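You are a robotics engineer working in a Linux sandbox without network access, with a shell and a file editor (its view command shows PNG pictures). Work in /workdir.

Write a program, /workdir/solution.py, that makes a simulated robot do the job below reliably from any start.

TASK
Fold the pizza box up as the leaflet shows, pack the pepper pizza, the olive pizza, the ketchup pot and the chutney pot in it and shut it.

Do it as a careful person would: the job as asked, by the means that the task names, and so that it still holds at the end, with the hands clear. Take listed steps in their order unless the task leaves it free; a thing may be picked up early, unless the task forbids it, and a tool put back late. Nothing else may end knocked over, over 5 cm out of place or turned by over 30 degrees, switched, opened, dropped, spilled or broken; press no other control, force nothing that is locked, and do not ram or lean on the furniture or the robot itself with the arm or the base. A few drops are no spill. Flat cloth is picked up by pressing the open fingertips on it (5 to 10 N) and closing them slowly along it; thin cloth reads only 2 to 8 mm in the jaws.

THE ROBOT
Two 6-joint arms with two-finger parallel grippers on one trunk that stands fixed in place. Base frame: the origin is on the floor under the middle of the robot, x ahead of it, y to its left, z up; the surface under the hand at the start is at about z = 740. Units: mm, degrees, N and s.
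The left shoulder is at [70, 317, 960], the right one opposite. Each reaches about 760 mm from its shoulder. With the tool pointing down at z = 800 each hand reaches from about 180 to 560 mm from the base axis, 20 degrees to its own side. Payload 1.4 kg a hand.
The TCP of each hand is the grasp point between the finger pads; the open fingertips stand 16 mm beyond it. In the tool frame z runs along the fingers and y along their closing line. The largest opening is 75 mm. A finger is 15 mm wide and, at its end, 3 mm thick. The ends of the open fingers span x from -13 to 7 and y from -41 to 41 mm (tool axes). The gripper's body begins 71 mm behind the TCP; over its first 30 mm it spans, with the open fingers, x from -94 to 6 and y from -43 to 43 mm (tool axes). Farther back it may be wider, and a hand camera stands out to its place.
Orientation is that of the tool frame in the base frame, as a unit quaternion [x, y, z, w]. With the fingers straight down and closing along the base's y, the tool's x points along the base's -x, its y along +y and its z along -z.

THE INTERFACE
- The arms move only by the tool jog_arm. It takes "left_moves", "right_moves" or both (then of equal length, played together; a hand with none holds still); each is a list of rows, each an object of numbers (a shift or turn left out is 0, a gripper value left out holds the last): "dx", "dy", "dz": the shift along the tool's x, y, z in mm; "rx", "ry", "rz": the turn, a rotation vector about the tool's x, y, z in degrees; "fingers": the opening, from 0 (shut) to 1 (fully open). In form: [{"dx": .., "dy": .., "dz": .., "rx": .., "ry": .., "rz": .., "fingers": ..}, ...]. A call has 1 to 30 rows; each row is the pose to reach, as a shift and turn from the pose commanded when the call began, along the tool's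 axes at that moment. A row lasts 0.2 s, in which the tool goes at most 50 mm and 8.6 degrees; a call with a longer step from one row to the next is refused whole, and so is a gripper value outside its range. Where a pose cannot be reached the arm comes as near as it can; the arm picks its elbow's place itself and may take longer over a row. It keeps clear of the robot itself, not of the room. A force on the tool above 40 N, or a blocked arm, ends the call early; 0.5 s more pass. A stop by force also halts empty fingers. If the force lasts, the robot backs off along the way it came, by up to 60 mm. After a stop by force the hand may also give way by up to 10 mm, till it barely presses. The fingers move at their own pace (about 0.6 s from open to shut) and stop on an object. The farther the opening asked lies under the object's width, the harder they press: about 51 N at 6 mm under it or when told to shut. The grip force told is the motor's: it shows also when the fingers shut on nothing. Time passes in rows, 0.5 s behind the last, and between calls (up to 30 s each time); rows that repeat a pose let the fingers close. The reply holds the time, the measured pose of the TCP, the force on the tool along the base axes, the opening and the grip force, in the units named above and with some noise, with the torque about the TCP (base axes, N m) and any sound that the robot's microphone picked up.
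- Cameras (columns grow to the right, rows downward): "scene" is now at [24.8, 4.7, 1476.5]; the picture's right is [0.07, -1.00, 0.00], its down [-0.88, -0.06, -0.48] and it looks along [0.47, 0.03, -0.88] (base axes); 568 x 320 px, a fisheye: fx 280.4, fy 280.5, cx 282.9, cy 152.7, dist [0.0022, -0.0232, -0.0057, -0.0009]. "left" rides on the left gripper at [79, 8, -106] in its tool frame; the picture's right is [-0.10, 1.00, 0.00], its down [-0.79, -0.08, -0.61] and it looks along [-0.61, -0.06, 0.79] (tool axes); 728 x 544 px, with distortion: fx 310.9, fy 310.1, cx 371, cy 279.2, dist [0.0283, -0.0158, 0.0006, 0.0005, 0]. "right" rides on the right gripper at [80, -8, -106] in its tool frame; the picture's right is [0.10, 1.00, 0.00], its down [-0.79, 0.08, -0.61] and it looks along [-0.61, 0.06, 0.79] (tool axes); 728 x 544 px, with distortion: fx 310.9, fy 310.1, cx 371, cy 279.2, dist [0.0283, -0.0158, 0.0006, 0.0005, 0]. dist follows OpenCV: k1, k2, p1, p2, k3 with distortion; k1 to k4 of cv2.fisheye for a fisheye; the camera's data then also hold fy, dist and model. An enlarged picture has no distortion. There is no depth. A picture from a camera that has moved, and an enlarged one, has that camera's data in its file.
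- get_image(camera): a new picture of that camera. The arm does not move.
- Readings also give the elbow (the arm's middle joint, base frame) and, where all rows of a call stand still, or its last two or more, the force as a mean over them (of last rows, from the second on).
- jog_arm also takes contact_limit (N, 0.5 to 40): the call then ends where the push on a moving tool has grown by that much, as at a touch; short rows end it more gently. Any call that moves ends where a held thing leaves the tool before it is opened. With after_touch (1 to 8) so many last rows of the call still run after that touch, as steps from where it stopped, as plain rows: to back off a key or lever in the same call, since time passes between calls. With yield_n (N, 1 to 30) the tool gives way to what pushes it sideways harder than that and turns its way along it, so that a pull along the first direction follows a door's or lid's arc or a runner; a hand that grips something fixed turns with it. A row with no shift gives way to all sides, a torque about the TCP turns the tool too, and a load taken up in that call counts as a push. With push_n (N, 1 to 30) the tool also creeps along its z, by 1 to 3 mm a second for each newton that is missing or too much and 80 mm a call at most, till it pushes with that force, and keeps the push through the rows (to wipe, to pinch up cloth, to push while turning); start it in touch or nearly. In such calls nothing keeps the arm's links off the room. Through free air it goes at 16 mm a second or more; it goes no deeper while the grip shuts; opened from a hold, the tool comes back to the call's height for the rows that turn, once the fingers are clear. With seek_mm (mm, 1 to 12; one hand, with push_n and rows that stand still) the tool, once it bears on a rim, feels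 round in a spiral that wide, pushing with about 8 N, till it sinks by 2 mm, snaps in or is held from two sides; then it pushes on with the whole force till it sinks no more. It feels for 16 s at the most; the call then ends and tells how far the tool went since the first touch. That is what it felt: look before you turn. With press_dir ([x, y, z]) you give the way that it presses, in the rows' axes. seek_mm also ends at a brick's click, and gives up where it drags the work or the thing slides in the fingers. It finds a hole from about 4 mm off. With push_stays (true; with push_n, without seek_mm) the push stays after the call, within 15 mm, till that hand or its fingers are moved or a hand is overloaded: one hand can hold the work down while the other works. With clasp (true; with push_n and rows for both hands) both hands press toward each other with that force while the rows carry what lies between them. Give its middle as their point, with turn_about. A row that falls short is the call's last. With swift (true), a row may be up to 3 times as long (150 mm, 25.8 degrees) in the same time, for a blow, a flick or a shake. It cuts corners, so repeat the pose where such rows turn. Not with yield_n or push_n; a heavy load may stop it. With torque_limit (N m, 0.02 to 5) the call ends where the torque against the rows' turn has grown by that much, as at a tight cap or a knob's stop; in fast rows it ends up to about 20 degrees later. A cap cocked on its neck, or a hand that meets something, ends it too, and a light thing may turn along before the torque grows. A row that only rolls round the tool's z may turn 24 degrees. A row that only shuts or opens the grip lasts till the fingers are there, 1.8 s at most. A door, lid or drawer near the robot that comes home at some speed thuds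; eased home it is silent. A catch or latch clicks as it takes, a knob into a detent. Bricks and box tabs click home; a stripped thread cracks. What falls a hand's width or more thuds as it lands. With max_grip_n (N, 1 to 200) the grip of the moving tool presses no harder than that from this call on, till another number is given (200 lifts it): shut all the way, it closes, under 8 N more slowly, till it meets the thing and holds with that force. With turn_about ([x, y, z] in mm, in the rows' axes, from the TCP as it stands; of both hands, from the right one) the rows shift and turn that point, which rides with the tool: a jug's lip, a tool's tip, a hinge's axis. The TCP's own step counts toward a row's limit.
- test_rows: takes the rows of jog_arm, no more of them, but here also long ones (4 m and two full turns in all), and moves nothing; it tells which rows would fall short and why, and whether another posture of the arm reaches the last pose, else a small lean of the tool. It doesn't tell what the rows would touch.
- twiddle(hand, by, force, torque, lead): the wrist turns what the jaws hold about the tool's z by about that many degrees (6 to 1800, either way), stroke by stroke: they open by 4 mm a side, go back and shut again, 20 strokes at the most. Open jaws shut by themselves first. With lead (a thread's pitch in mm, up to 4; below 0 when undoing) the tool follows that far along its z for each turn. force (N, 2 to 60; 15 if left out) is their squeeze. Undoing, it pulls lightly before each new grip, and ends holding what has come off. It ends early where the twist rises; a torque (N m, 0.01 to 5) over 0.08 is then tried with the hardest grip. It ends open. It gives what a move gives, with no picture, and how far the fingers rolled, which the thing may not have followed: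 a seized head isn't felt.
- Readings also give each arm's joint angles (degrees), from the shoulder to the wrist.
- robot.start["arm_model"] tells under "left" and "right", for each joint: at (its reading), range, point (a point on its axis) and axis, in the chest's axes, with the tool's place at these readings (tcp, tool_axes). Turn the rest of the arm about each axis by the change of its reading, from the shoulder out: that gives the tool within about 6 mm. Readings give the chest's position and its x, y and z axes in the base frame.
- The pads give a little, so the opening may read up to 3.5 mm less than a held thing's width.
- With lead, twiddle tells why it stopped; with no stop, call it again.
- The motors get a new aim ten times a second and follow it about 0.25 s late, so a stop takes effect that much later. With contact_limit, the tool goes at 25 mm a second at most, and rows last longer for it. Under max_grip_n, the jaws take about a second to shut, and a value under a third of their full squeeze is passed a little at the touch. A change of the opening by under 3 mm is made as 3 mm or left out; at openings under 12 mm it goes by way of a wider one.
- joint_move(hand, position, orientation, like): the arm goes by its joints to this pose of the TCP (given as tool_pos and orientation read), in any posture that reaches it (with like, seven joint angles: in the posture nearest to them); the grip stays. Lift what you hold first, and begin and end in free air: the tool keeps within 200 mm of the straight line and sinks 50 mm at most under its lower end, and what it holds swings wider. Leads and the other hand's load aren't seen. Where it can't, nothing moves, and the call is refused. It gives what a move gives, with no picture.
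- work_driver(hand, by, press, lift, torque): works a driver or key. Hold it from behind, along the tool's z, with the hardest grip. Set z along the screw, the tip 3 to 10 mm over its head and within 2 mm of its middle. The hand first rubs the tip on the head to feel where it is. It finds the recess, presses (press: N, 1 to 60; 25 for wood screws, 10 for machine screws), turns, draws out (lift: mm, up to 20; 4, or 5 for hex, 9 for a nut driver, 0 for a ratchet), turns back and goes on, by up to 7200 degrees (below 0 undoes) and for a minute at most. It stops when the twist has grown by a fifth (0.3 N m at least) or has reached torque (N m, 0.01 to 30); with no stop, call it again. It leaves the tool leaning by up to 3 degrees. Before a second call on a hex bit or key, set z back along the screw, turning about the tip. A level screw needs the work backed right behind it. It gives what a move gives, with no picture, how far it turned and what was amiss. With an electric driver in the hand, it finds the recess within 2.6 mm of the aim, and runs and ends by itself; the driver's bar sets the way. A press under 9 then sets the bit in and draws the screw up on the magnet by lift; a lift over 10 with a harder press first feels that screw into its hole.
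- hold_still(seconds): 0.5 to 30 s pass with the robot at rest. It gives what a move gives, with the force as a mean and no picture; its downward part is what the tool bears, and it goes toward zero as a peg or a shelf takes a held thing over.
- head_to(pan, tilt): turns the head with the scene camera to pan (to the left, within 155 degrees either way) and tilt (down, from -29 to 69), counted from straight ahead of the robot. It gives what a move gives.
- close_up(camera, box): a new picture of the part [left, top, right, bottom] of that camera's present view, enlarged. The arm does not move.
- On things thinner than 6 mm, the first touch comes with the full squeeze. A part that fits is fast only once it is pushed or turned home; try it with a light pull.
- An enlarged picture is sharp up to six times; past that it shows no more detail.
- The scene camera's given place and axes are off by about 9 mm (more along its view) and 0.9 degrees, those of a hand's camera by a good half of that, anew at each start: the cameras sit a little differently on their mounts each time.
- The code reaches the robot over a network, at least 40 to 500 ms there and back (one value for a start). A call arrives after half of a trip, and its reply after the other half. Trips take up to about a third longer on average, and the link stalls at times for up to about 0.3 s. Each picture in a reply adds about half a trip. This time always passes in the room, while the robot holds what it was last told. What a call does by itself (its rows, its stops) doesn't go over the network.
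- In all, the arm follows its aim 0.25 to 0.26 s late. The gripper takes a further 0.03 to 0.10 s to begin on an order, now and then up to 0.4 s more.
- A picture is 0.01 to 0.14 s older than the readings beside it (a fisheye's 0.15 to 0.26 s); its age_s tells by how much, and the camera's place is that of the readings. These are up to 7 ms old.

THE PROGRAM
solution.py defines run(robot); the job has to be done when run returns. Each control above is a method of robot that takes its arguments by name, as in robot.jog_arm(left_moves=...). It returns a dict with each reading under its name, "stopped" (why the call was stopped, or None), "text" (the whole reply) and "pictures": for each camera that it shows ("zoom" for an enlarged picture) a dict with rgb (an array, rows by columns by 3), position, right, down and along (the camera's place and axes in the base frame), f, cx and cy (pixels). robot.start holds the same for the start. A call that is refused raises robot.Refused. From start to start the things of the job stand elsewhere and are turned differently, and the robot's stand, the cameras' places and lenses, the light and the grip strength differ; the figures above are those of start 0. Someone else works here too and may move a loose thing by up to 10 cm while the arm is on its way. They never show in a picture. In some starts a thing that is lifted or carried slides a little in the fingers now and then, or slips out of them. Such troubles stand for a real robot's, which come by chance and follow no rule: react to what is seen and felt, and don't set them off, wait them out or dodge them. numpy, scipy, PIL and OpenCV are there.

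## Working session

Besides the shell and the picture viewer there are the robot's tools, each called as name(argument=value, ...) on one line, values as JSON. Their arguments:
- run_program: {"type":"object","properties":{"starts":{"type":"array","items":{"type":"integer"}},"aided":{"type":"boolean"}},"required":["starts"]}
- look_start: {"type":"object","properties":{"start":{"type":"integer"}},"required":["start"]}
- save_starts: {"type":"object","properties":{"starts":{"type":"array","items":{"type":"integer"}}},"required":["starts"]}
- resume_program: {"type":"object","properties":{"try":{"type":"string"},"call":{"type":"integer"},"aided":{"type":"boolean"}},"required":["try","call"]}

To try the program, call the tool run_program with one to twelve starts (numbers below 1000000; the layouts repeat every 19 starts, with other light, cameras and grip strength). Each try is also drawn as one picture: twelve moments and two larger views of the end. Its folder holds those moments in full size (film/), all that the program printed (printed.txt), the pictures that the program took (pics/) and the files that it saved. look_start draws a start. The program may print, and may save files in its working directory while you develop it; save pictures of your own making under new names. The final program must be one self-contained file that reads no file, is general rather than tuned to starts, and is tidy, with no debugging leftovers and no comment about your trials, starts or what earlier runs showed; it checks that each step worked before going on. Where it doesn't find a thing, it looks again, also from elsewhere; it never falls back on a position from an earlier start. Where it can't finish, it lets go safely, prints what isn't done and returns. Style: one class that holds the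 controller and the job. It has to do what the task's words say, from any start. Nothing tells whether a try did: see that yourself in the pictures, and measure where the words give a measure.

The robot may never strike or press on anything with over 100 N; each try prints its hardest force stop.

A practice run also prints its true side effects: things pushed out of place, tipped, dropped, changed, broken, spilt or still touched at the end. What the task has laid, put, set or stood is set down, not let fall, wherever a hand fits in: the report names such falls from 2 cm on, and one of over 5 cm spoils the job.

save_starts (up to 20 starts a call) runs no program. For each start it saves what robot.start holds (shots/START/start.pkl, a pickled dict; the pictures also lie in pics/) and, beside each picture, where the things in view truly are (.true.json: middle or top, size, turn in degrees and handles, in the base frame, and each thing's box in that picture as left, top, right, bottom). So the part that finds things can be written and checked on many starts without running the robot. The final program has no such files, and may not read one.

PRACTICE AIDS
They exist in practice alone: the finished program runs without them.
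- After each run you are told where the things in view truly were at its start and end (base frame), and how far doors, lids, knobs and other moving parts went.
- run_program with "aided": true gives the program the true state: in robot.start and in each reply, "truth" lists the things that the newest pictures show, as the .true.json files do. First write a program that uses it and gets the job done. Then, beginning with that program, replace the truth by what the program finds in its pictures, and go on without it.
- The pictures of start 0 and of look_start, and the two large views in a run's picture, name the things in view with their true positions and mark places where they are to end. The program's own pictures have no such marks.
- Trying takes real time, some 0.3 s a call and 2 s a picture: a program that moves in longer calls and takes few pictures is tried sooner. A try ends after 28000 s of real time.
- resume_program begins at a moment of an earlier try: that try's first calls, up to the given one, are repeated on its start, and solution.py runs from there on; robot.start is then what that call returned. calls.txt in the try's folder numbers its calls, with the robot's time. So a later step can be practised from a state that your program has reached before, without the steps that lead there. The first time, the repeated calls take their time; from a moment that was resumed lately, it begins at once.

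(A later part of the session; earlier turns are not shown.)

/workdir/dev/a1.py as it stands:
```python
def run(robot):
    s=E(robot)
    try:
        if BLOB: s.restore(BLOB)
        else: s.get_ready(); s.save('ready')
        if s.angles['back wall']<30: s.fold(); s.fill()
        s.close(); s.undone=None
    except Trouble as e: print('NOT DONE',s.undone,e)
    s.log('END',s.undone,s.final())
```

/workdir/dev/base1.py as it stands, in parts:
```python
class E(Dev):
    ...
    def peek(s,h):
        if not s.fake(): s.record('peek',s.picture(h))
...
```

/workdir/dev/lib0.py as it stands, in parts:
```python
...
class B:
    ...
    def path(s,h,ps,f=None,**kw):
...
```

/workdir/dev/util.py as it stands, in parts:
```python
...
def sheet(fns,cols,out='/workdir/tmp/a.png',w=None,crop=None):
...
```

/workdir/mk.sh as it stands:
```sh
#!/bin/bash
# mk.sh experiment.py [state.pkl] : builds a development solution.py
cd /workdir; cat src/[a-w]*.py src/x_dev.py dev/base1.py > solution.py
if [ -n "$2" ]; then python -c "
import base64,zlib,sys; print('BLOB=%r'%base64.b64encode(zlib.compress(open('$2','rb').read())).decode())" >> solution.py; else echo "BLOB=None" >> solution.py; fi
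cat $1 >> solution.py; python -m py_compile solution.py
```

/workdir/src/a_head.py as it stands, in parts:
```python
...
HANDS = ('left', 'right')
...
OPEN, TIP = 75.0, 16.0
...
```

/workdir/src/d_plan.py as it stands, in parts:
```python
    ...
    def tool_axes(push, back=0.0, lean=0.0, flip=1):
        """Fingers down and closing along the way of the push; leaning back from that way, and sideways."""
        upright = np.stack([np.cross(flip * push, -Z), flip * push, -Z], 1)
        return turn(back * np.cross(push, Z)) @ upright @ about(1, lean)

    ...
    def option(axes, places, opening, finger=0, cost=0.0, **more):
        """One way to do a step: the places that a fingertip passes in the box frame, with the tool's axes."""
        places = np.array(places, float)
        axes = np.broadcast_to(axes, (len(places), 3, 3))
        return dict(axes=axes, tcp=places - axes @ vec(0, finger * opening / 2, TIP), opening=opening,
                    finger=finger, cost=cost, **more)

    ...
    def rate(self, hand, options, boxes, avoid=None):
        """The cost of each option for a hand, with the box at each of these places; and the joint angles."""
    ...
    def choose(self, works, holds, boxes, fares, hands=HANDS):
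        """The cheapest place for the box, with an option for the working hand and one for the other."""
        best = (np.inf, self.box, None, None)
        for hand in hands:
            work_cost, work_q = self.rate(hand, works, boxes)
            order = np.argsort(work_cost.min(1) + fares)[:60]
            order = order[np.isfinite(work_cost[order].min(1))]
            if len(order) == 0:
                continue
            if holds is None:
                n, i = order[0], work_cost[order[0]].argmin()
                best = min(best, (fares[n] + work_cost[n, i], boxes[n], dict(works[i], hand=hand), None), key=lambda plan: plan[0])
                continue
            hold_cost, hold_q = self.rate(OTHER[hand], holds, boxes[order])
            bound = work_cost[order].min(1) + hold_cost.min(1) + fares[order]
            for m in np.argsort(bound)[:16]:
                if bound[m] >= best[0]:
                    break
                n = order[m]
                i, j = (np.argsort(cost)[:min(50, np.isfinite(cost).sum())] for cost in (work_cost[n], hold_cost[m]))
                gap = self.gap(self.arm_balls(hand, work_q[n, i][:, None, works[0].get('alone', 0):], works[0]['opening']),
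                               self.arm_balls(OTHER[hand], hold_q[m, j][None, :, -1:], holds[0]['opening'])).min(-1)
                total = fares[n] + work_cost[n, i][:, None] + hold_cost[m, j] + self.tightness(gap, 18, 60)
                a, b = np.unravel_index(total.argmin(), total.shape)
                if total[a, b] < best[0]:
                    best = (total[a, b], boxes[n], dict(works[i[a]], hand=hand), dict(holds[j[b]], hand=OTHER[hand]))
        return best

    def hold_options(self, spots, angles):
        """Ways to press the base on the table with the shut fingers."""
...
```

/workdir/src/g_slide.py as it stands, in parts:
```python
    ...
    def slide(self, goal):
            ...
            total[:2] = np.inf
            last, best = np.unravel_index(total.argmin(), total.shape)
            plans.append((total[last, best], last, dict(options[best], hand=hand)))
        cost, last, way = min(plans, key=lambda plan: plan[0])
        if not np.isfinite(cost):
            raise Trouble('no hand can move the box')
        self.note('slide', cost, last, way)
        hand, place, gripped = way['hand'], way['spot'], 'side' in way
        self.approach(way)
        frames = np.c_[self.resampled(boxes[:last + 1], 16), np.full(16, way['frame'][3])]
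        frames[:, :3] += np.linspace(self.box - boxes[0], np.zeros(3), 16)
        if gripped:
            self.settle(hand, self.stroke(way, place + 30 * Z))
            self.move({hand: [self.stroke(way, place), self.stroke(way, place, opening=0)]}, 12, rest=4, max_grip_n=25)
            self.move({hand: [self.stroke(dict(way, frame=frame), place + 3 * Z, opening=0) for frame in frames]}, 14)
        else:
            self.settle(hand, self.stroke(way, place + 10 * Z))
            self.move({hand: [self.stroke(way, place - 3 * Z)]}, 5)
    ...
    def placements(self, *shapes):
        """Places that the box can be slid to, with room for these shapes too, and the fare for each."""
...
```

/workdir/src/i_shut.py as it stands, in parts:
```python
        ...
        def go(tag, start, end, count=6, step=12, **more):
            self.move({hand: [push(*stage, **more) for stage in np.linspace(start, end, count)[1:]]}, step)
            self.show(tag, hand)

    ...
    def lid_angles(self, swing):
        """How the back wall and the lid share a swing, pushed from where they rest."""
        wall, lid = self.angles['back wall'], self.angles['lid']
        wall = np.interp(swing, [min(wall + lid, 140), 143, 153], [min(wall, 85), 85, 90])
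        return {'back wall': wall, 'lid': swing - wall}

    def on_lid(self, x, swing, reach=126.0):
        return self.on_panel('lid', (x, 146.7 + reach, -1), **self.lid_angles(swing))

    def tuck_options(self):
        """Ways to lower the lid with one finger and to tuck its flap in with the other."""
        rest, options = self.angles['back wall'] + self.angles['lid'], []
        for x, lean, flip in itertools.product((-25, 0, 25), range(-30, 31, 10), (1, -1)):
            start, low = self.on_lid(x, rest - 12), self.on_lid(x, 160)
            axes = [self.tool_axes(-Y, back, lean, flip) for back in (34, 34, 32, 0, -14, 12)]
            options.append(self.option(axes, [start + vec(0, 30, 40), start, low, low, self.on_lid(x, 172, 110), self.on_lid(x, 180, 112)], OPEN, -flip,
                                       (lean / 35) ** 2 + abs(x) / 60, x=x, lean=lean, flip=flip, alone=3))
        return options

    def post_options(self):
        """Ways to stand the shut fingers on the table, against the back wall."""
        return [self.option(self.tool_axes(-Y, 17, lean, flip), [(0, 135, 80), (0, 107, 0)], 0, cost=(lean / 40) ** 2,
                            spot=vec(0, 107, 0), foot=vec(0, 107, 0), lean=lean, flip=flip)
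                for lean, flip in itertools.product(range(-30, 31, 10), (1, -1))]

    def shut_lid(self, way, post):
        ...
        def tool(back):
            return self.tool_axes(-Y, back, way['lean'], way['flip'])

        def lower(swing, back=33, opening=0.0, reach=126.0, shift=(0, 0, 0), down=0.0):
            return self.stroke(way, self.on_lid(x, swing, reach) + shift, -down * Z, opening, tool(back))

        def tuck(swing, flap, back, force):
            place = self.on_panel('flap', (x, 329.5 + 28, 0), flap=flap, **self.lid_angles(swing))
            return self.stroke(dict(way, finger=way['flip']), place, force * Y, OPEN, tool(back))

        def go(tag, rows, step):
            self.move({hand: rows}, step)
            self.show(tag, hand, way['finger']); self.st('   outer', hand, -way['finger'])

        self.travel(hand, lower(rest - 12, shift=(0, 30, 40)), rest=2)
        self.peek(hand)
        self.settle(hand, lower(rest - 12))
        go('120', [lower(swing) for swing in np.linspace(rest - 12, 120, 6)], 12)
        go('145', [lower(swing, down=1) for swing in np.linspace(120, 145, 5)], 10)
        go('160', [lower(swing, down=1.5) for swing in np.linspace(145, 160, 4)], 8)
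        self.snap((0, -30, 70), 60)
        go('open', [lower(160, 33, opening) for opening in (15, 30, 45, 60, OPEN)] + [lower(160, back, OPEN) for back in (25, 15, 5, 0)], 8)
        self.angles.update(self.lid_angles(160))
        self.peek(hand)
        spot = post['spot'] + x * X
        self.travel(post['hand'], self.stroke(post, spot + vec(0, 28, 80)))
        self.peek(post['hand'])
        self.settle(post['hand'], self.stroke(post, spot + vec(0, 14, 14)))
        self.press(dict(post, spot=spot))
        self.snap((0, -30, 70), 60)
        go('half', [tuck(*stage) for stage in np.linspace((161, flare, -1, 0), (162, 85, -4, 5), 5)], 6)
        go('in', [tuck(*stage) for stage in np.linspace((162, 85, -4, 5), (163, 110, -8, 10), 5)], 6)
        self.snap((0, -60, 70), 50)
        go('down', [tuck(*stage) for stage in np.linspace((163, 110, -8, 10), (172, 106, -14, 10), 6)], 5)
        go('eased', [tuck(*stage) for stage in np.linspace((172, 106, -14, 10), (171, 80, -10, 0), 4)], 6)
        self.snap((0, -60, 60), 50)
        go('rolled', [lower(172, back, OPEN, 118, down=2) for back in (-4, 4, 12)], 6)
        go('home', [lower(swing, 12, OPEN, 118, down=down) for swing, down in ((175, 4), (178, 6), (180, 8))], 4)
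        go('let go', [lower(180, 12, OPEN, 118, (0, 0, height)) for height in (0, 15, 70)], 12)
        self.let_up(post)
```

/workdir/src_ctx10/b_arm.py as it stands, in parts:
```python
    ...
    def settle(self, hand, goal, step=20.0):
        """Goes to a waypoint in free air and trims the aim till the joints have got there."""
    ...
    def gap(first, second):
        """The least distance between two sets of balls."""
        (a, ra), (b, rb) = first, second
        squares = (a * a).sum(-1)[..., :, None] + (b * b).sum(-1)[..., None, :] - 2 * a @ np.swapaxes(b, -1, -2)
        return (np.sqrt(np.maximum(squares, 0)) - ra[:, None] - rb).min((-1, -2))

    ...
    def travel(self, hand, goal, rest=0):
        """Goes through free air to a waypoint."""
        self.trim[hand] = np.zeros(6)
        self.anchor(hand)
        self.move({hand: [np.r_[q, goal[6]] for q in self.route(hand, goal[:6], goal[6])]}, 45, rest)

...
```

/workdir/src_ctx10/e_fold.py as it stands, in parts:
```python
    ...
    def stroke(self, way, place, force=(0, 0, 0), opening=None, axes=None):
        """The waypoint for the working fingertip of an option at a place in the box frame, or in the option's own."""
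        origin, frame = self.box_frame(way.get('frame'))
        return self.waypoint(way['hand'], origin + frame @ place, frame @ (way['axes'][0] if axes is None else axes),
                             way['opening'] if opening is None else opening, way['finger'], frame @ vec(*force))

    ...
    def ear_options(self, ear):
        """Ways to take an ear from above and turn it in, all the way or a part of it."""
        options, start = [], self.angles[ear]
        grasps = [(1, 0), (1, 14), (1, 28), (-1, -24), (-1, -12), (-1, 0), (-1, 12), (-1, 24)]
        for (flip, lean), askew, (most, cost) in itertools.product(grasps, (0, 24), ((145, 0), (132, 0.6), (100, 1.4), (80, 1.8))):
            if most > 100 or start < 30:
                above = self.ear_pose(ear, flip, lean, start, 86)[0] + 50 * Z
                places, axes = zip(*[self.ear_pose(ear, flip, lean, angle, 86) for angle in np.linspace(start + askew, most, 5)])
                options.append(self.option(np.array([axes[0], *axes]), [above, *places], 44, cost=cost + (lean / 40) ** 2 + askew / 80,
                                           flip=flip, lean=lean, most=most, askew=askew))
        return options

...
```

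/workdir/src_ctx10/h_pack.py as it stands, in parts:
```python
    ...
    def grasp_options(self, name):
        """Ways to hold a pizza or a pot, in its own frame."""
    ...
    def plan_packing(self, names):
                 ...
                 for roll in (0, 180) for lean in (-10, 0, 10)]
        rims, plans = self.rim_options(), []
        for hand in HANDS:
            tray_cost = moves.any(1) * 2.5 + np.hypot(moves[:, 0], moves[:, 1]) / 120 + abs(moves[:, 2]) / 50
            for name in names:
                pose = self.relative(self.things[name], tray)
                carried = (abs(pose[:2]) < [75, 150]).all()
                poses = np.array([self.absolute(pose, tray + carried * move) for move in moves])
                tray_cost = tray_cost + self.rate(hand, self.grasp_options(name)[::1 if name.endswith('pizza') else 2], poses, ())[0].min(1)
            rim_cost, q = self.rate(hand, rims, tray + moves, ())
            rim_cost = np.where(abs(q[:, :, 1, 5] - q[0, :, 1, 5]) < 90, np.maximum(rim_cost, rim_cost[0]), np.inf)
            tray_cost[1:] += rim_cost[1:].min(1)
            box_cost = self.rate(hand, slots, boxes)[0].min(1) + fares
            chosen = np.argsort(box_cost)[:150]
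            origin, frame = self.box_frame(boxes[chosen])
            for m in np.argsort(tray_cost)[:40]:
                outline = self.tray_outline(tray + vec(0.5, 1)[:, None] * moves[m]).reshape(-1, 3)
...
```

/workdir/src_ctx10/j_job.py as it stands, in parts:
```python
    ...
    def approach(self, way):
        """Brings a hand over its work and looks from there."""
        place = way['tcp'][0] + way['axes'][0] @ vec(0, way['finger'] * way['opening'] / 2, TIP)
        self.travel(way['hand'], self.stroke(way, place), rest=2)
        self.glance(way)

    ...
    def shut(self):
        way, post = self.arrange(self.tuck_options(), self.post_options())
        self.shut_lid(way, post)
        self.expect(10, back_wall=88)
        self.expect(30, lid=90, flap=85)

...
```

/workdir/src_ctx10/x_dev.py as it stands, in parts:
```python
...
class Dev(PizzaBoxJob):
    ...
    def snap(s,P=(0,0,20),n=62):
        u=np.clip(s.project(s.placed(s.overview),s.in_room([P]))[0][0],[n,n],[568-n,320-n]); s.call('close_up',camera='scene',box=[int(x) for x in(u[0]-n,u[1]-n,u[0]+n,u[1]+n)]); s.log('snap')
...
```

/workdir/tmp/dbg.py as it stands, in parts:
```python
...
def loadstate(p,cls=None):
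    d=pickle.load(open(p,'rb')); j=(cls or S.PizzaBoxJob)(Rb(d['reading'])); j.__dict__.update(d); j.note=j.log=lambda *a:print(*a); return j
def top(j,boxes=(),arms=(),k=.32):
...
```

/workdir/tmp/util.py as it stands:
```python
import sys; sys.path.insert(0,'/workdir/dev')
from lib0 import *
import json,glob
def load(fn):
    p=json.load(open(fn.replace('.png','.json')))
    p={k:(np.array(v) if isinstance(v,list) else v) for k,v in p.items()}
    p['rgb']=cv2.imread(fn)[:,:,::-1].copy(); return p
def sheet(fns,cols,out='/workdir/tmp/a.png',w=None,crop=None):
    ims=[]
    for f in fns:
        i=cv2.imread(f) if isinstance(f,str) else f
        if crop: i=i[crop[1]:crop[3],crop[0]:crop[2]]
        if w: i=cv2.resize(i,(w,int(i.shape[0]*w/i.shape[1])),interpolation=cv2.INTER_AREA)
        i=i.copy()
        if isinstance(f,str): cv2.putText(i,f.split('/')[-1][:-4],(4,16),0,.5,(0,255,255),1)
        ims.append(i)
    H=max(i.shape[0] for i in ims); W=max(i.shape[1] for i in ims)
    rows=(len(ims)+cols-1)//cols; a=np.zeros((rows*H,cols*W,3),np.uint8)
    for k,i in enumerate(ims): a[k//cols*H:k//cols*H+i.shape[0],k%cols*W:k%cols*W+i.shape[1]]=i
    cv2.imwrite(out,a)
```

```bash
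cd /workdir; grep -n -A40 'SAVED raised' runs/063_start8/log.txt | cut -c1-200 | head -60; tail -c 900 runs/063_start8/printed.txt; ls runs/063_start8 | head -20
```

```text
237:[910 1670s] SAVED raised call 910
238-[911 1670s] plan (np.float64(7.523991723874595), array([487.,  89., 121.])) 42 14
239-[924 1691s] slid l tip [103.3 -54.6  32.3] F [6.4 7.5 0.3] lag [-0.4 -0.4  0.6] w 2.4 g 24.6  box[492.  87. 120.] tilt1
240-[926 1693s] slid to [487.  89. 121.] [492.  87. 120.]
241-[926 1693s] plan (np.float64(5.823991723874595), array([492.,  87., 120.])) [{'hand': 'left', 'x': 25, 'lean': -30, 'flip': 1}, {'hand': 'right', 'lean': 10, 'flip': 1}]
242-[932 1705s] 120 l tip [ 25.1  53.2 157.8] F [5.8 3.5 1.2] lag [0.4 0.5 0.2] w 0.0 g 44.8 BW=72 L=50 RBE=88 box[492.  87. 120.]
243-[932 1705s]    outer l tip [ 25.1  53.2 157.8] F [5.8 3.5 1.2] lag [0.4 0.5 0.2] w 0.0 g 44.8  box[492.  87. 120.]
244-[934 1708s] 145 l tip [ 27.6   1.3 121.4] F [6.3 3.4 1.4] lag [0.1 0.4 0.1] w 0.0 g 44.6 BW=87 L=59 box[492.  87. 120.]
245-[934 1708s]    outer l tip [ 27.6   1.3 121.4] F [6.3 3.4 1.4] lag [0.1 0.4 0.1] w 0.0 g 44.6  box[492.  87. 120.]
246-[936 1710s] 160 l tip [ 26.9 -17.5  93. ] F [2.7 2.9 3.7] lag [0.5 0.6 0.3] w 0.0 g 44.7 BW=90 L=72 RW=99 box[492.  87. 120.]
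247-[936 1710s]    outer l tip [ 26.9 -17.5  93. ] F [2.7 2.9 3.7] lag [0.5 0.6 0.3] w 0.0 g 44.7  box[492.  87. 120.]
248-[940 1714s] open l tip [ 18.9 -31.8  97.9] F [5.1 6.6 0.3] lag [ 3.5 -0.7  1. ] w 75.1 g 0.1  box[493.  87. 120.]
249-[940 1714s]    outer l tip [  18.3 -106.8  102. ] F [5.1 6.6 0.3] lag [ 3.5 -0.7  1. ] w 75.1 g 0.1  box[493.  87. 120.]
250-[950 1730s] hold r tip [ 23.5 118.6  -4.9] F [-0.9 -4.4 19.8] lag [ 7.6  6.1 -0.9] w 0.0 g 43.8 L=70 box[493.  87. 120.]
251-[952 1730s] SAVED posted call 952
252-[954 1733s] half l tip [23.4 -5.6 88.9] F [3.4 4.4 1. ] lag [ 3.3 -1.1  1.5] w 75.1 g 0.1 BW=86 L=78 F=78 box[484.  84. 122.]
253-[954 1733s]    outer l tip [ 21.8 -80.3  81.5] F [3.4 4.4 1. ] lag [ 3.3 -1.1  1.5] w 75.1 g 0.1  box[484.  84. 122.]
254-[956 1736s] in l tip [27.4 12.3 89.1] F [5.1 2.6 1.9] lag [ 5.6 -3.2  2.3] w 75.1 g 0.4 F=112 box[481.  85. 123.]
255-[956 1736s]    outer l tip [ 26.3 -61.3  73.9] F [5.1 2.6 1.9] lag [ 5.6 -3.2  2.3] w 75.1 g 0.4  box[481.  85. 123.]
256-[960 1738s] down l tip [26.9  8.7 70.4] F [4.1 2.9 1.6] lag [ 6.3 -3.1  1.4] w 75.1 g 0.6 L=86 box[481.  85. 123.]
257-[960 1738s]    outer l tip [ 27.  -62.7  47.1] F [4.1 2.9 1.6] lag [ 6.3 -3.1  1.4] w 75.1 g 0.6  box[481.  85. 123.]
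258-[962 1742s] eased l tip [ 25.6 -10.6  66.6] F [-0.   0.7 -0.7] lag [-1.4  2.5 -0.3] w 74.8 g 0.0 IW=92 F=94 box[488.  87. 122.]
259-[962 1742s]    outer l tip [ 25.2 -83.4  49.5] F [-0.   0.7 -0.7] lag [-1.4  2.5 -0.3] w 74.8 g 0.0  box[488.  87. 122.]
260-[966 1744s] rolled l tip [28.1 -9.4 63.6] F [-3.9 -3.1 -1.1] lag [-1.   2.4 -0.1] w 75.1 g 0.0 L=89 F=90 box[489.  88. 122.]
261-[966 1744s]    outer l tip [ 26.8 -83.6  75.3] F [-3.9 -3.1 -1.1] lag [-1.   2.4 -0.1] w 75.1 g 0.0  box[489.  88. 122.]
262-[968 1747s] home l tip [ 29.9 -16.3  47.8] F [ 5.   4.  17.2] lag [ 3.2  2.1 -0.3] w 74.8 g 0.0 BW=88 L=94 F=85 box[489.  88. 122.]
263-[968 1747s]    outer l tip [ 29.1 -89.8  62. ] F [ 5.   4.  17.2] lag [ 3.2  2.1 -0.3] w 74.8 g 0.0  box[489.  88. 122.]
264-[970 1750s] let go l tip [ 20.  -24.2 121.3] F [-0.1  0.8 -3.3] lag [2.  1.  0.5] w 75.1 g 0.1  box[489.  88. 122.]
265-[970 1750s]    outer l tip [ 19.4 -97.6 137.5] F [-0.1  0.8 -3.3] lag [2.  1.  0.5] w 75.1 g 0.1  box[489.  88. 122.]
266-[972 1752s] SAVED tucked call 972
267-[978 1763s] parked l tip [560.5  84.7 264.9] F [ 3.1 -2.3  1.7] lag [0.5 0.3 0.5] w 75.1 g 0.1  box[489.  88. 122.]
268-[980 1794s] later l tip [560.3  85.2 265. ] F [ 0.8 -0.4 -0.3] lag [0.4 0.2 0.4] w 75.1 g 0.2  box[489.  88. 122.]
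BW=88 LBE=90 LS=91 L=94 LW=103 RFE=90 RBE=90 RS=90 RW=99 FW=89 WT=87 LFE=90 IW=92 F=85 box[489.  88. 122.]
calls.txt
film
film.png
log.txt
pics
printed.txt
rec.pkl
solution.py
state_crease.pkl
state_flap.pkl
state_left_wing.pkl
state_packed.pkl
state_posted.pkl
state_raised.pkl
state_right_wing.pkl
state_tucked.pkl
```

```bash
cd /workdir; cat > tmp/ed.py <<'E'
import os; os.chdir('/workdir')
def sub(f,a,b,n=1):
    f=f if '/' in f else [os.path.join('src',x) for x in sorted(os.listdir('src')) if x.startswith(f)][0]
    s=open(f).read(); assert s.count(a)>=1 and (n==0 or s.count(a)==n),(f,s.count(a),a); open(f,'w').write(s.replace(a,b))
def between(f,a,b,new):
    f=f if '/' in f else [os.path.join('src',x) for x in sorted(os.listdir('src')) if x.startswith(f)][0]
    s=open(f).read(); i=s.index(a); j=s.index(b,i+1) if b else len(s); open(f,'w').write(s[:i]+new+s[j:])
E
cd tmp; python - <<'E'
from ed import *
between('i_','    def tuck_options','    def post_options','''    def tuck_options(self):
        """Ways to lower the lid with one finger and to tuck its flap in with the other."""
        rest, options = self.angles['back wall'] + self.angles['lid'], []
        for x, lean, flip, back in itertools.product((-25, 0, 25), range(-30, 31, 10), (1, -1), (16, 4, -8)):
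            start = self.on_lid(x, rest, 150) + 22 * Y
            axes = [self.tool_axes(-Y, tilt, lean, flip) for tilt in (back, back, 0, -14, 10)]
            places = [start + 70 * Z, start, self.on_lid(x, 160, 145), self.on_lid(x, 172, 110), self.on_lid(x, 180, 118)]
            options.append(self.option(axes, places, OPEN, -flip, (lean / 35) ** 2 + abs(x) / 60 + (16 - back) / 60,
                                       x=x, lean=lean, flip=flip, back=back, alone=2))
        return options

''')
between('i_',"        self.travel(hand, lower(rest - 12, shift","        spot = post['spot']","""        self.settle(hand, lower(rest, way['back'], 150, (0, 22, 60)))
        go('behind', [lower(rest, way['back'], 150, (0, 22, 0))], 15)
        go('120', [lower(swing, way['back'], 150) for swing in np.linspace(rest, 120, 6)], 12)
        go('145', [lower(swing, way['back'], 150, down=1) for swing in np.linspace(120, 145, 5)], 10)
        go('160', [lower(*stage, down=1.5) for stage in np.linspace((145, way['back'], 150), (160, 0, 145), 5)], 8)
        self.snap((0, -30, 70), 60)
        self.angles.update(self.lid_angles(160))
        self.peek(hand)
""")
sub('i_',"def lower(swing, back=33, opening=0.0, reach=126.0, shift=(0, 0, 0), down=0.0):\n            return self.stroke(way, self.on_lid(x, swing, reach) + shift, -down * Z, opening, tool(back))",
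"def lower(swing, back, reach, shift=(0, 0, 0), down=0.0):\n            return self.stroke(way, self.on_lid(x, swing, reach) + shift, -down * Z, axes=tool(back))")
sub('i_',"lower(172, back, OPEN, 118, down=2) for back in (-4, 4, 12)","lower(172, back, 118, down=2) for back in (-4, 4, 10)")
sub('i_',"lower(swing, 12, OPEN, 118, down=down)","lower(swing, 10, 118, down=down)")
sub('i_',"lower(180, 12, OPEN, 118, (0, 0, height))","lower(180, 10, 118, (0, 0, height))")
sub('i_',"def on_lid(self, x, swing, reach=126.0):","def on_lid(self, x, swing, reach):")
sub('j_',"        self.shut_lid(way, post)","        self.approach(way)\n        self.shut_lid(way, post)")
sub('h_',"self.rate(hand, self.grasp_options(name)[::1 if name.endswith('pizza') else 2], poses, ())[0].min(1)",
 "self.rate(hand, [o for o in self.grasp_options(name) if abs(o['lean']) <= 10], poses, ())[0].min(1)")
E
cd ..; ./mk.sh dev/a1.py; cd tmp; (timeout 570 python fake.py 0 1 3 4 8 5 > f1.txt 2>&1 &) ; timeout 570 python fake.py 2 6 7 10 11 9 > f2.txt 2>&1; sleep 45; cat f1.txt f2.txt | uniq
```

```text
== 0
1 0.92l 0.66l 0.74l 0.17l 0.0l 0.55l 1.96r cpu 27
[240 366s] END turn in the left back ear  box[ 340.  123. -1
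turn in the left back ear: no hand can get at it
NOT DONE turn in the left back ear it does not work out
== 1
6 0.0r 1.01r 0.62l 0.28l 0.05r 1.69l 1.62r 0.81r 0.71r 0.0r 0.8r 0.03r 0.31l 0.23l 0.2l 0.22l 0.0r 1.55l cpu 85
[623 1038s] END None  box[ 336. -200.  153.]
== 3
7 0.0r 0.0r 2.18r 0.62r 0.48l 0.0r 1.66l 1.52r 0.98l 0.02r 0.0r 0.11r 0.77l 0.7l 0.9l 0.55l 0.53r 0.7l cpu 138
[641 1096s] END None  box[327. -98. 120.]
== 4
8 0.0r 0.03r 1.9r 0.23r 0.98l 0.0r 1.76l 0.65r 0.67l 0.17r 0.03r 0.6r 0.39r 0.4r 0.65l 0.03r 2.09r 0.8l cpu 186
[651 1105s] END None  box[ 283. -137.  130.]
== 8
7 0.0r 1.12r 0.17l 0.25l 0.08l 0.85l 1.56r 0.93r 0.62l 0.2r 0.0r 0.0r 0.69l 0.31l 0.19l 0.01l 0.16r 0.7l cpu 238
[638 1067s] END None  box[340.  -9. 137.]
== 5
1 0.0r 0.0r 0.27l 0.25l 0.0l 0.63l 1.4r cpu 267
[241 381s] END turn in the left back ear  box[396. -22. 149.
turn in the left back ear: no hand can get at it
NOT DONE turn in the left back ear it does not work out
== 2
5 0.46r 0.47r 0.63l 0.6l 0.0r 1.69l 0.65r 2.39r 0.97r 0.0r 0.0r 0.02r 0.28r 0.2r 0.04r 0.17r 0.09r cpu 46
[588 981s] END shut the lid  box[ 480. -288.  166.]
shut the lid: no hand can get at it
NOT DONE shut the lid it does not work out
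== 6
6 0.0r 0.0r 2.73r 0.58l 0.0r 0.81l 0.65r 2.64r 1.58r 0.0r 0.0r 0.0r 0.77r 0.07r 0.68r 0.19r 1.92r 0.59l cpu 92
[634 1087s] END None  box[ 341. -292.  178.]
== 7
4 0.0r 0.0r 1.31l 0.33l 0.44l 0.63l 0.69r 2.34r 0.9r 0.0r 0.0r 0.0r 0.45r 0.78l 0.67l 0.17l 0.14r 1.56l cpu 131
[584 969s] END None  box[ 432. -180.  141.]
== 10
3 0.0r 0.0r 2.51r 2.65r 1.03l 0.0r 0.91l 1.15r 2.07r 3.54r 0.0r 0.0r 0.0r 0.95r 0.3r 0.19r 0.45r 1.11r cpu 171
[596 994s] END shut the lid  box[ 283. -199.  177.]
shut the lid: no hand can get at it
NOT DONE shut the lid it does not work out
== 11
7 0.0r 0.47r 2.14r 0.4r 0.48l 0.06r 0.7l 1.4r 0.92r 1.42l 0.42r 1.49r 1.25r 0.32l 0.25l 0.01l 0.06l 2.08r 0.73l cpu 222
[661 1130s] END None  box[323. -77. 136.]
== 9
8 0.0r 0.0r 2.16r 0.61r 0.48l 0.0r 0.95l 1.44r 2.03r 0.64l 0.11r 0.0r 0.13r 1.95l 0.38l 0.05l 0.01l 0.82r 1.2l cpu 274
[675 1148s] END None  box[ 303. -124.  148.]
```

```bash
cd /workdir/tmp; cat > t2.py <<'E'
from dbg import *
ims=[]
for f in ('0/state_turn_in_the_left_back_ear','5/state_turn_in_the_left_back_ear','2/state_raise_the_back_wall','10/state_raise_the_back_wall'):
    j=loadstate(f'fk/{f}.pkl'); P=j.placements(); print(f,j.box,len(P[0]),j.angles['left back ear'])
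    W,H=(j.tuck_options(),j.post_options()) if 'raise' in f else (j.ear_options('left back ear'),j.hold_options([(x, y, 0) for x in (-55, 0, 55) for y in (-55, 0, 60)],j.angles))
    bs=[]
    for h in HANDS:
        a=j.choose(W,None,*P,[h]); print(h,a[:2],j.choose(W,H,*P,[h])[:2], np.isfinite(j.rate(h,W,P[0])[0].min(1)).sum()); bs.append(a[1])
    ims.append(top(j,bs))
sheet(ims,2)
E
python t2.py; grep -E '\] (plan|place|slide)' fk/5/log.txt | cut -c1-200 | tail -4
```

```text
0/state_turn_in_the_left_back_ear [360. 143. 166.] 261 46.0
left (np.float64(0.0), array([360., 143., 166.])) (inf, array([360., 143., 166.])) 93
right (np.float64(0.5620219448872558), array([360., 143., 166.])) (inf, array([360., 143., 166.])) 228
5/state_turn_in_the_left_back_ear [356.  58. 149.] 647 58.0
left (np.float64(0.12249999999999998), array([356.,  58., 149.])) (inf, array([356.,  58., 149.])) 153
right (np.float64(0.6063065354748426), array([356.,  58., 149.])) (inf, array([356.,  58., 149.])) 287
2/state_raise_the_back_wall [ 400. -128.  166.] 495 85.0
left (inf, array([ 400., -128.,  166.])) (inf, array([ 400., -128.,  166.])) 0
right (np.float64(0.08163265306122448), array([ 400., -128.,  166.])) (inf, array([ 400., -128.,  166.])) 440
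10/state_raise_the_back_wall [ 423. -259.  162.] 523 85.0
left (inf, array([ 423., -259.,  162.])) (inf, array([ 423., -259.,  162.])) 0
right (np.float64(0.29236139874053363), array([ 423., -259.,  162.])) (inf, array([ 423., -259.,  162.])) 458
[213 342s] plan turn in the left back ear 1.4 r{'flip': 1, 'lean': 0, 'most': 100, 'askew': 0} l{'spot': [55.0, -55.0, 3.0]} box [356.  58. 149.] cpu 249
[238 381s] place turn in the left back ear inf inf [356.  58. 149.] box [356.  58. 149.] cpu 255
[239 381s] place turn in the left back ear inf inf [356.  58. 149.] box [356.  58. 149.] cpu 261
[240 381s] place turn in the left back ear inf inf [356.  58. 149.] box [356.  58. 149.] cpu 267
```

View /workdir/tmp/a.png

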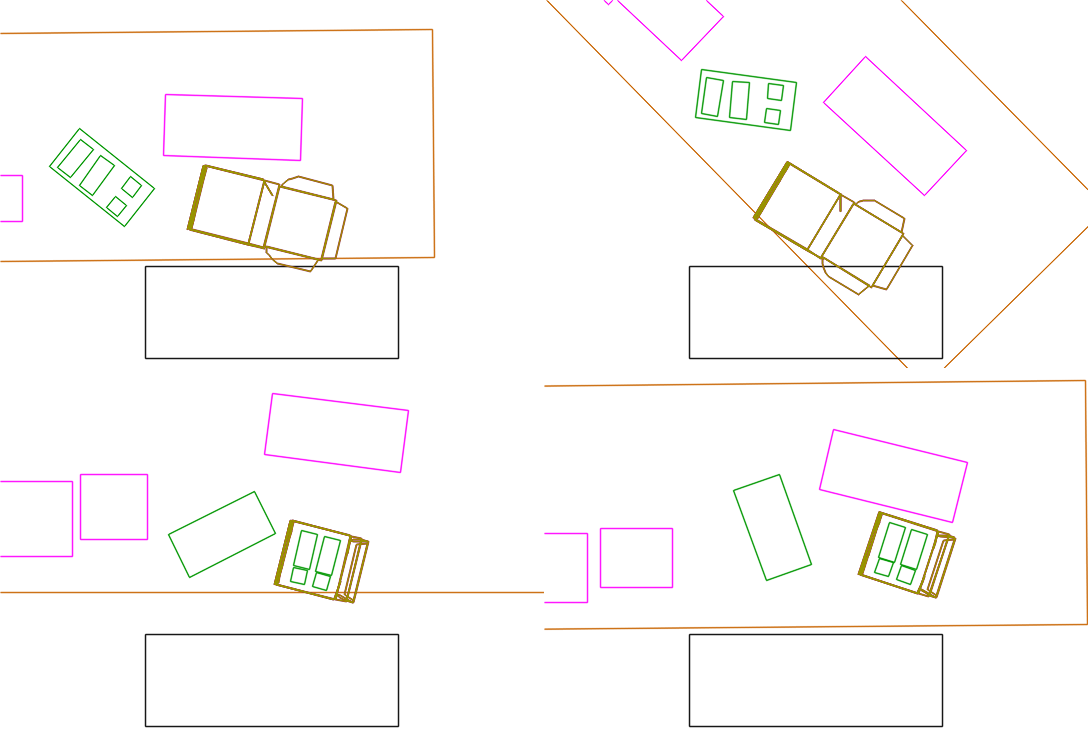

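```bash
cd /workdir/tmp; python - <<'E'
from ed import *
sub('d_',"""            order = np.argsort(work_cost.min(1) + fares)[:60]
            order = order[np.isfinite(work_cost[order].min(1))]
            if len(order) == 0:
                continue
""","""            order = np.argsort(work_cost.min(1) + fares)[:np.isfinite(work_cost.min(1)).sum()]
            if len(order) == 0:
                continue
            order = order[np.unique(np.int32(np.linspace(0, 1, 90) ** 2 * (len(order) - 1)))]
""")
sub('d_',"for m in np.argsort(bound)[:16]:","for m in np.argsort(bound):")
sub('d_',"[:min(50, np.isfinite(cost).sum())] for cost in (work_cost[n], hold_cost[m]))","[:min(most, np.isfinite(cost).sum())] for cost, most in ((work_cost[n], 24), (hold_cost[m], 70)))")
sub('b_',"        (a, ra), (b, rb) = first, second\n","        a, ra, b, rb = (np.float32(part) for part in (*first, *second))\n")
sub('e_',"(100, 1.4), (80, 1.8)","(100, 2.8), (80, 3.2)")
sub('i_',"(1, -1), (16, 4, -8)):","(1, -1), (16, 0, -18, -36)):")
sub('i_',"(16 - back) / 60","(16 - back) / 45")
E
cd ..; ./mk.sh dev/a1.py; cd tmp; time python t2.py
```

```text
0/state_turn_in_the_left_back_ear [360. 143. 166.] 261 46.0
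left (np.float64(0.0), array([360., 143., 166.])) (np.float64(5.810993343093348), array([380., 203., 166.])) 93
right (np.float64(0.5620219448872558), array([360., 143., 166.])) (np.float64(3.3010353933127927), array([ 380., -157.,  151.])) 228
5/state_turn_in_the_left_back_ear [356.  58. 149.] 647 58.0
left (np.float64(0.12249999999999998), array([356.,  58., 149.])) (np.float64(5.9897492825397505), array([436., 178., 134.])) 153
right (np.float64(0.6063065354748426), array([356.,  58., 149.])) (np.float64(2.5682874246434615), array([396.,  18., 104.])) 287
2/state_raise_the_back_wall [ 400. -128.  166.] 495 85.0
left (np.float64(1.8926812046105936), array([ 400., -128.,  166.])) (np.float64(1.8926812046105936), array([ 400., -128.,  166.])) 11
right (np.float64(0.08163265306122448), array([ 400., -128.,  166.])) (inf, array([ 400., -128.,  166.])) 489
10/state_raise_the_back_wall [ 423. -259.  162.] 523 85.0
left (np.float64(3.322873633566018), array([323., -79., 162.])) (np.float64(3.3798618968722844), array([ 363., -119.,  162.])) 59
right (np.float64(0.29236139874053363), array([ 423., -259.,  162.])) (inf, array([ 423., -259.,  162.])) 492
real	0m35.287s
user	0m31.919s
sys	0m3.522s
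```

```bash
cd /workdir/tmp
(timeout 570 python fake.py 10 > f1.txt 2>&1 &) ; timeout 570 python fake.py 5 > f2.txt 2>&1; sleep 5; cat f1.txt f2.txt | uniq
```

```text
== 10
5 0.0r 0.0r 2.76r 1.03l 0.0r 0.63l 1.15r 1.8r 0.0r 0.32r 0.24r 0.92r 0.96l 0.17r 0.54r 0.07r 1.92l cpu 36
[593 992s] END None  box[ 283. -199.  177.]
== 5
7 0.0r 0.0r 0.27l 0.25l 0.0l 0.63l 2.8r 0.57r 0.62l 0.11r 0.14r 0.12r 0.26l 0.19l 0.02l 0.07l 0.0r 0.69l cpu 57
[638 1071s] END None  box[396. -22. 149.]
```

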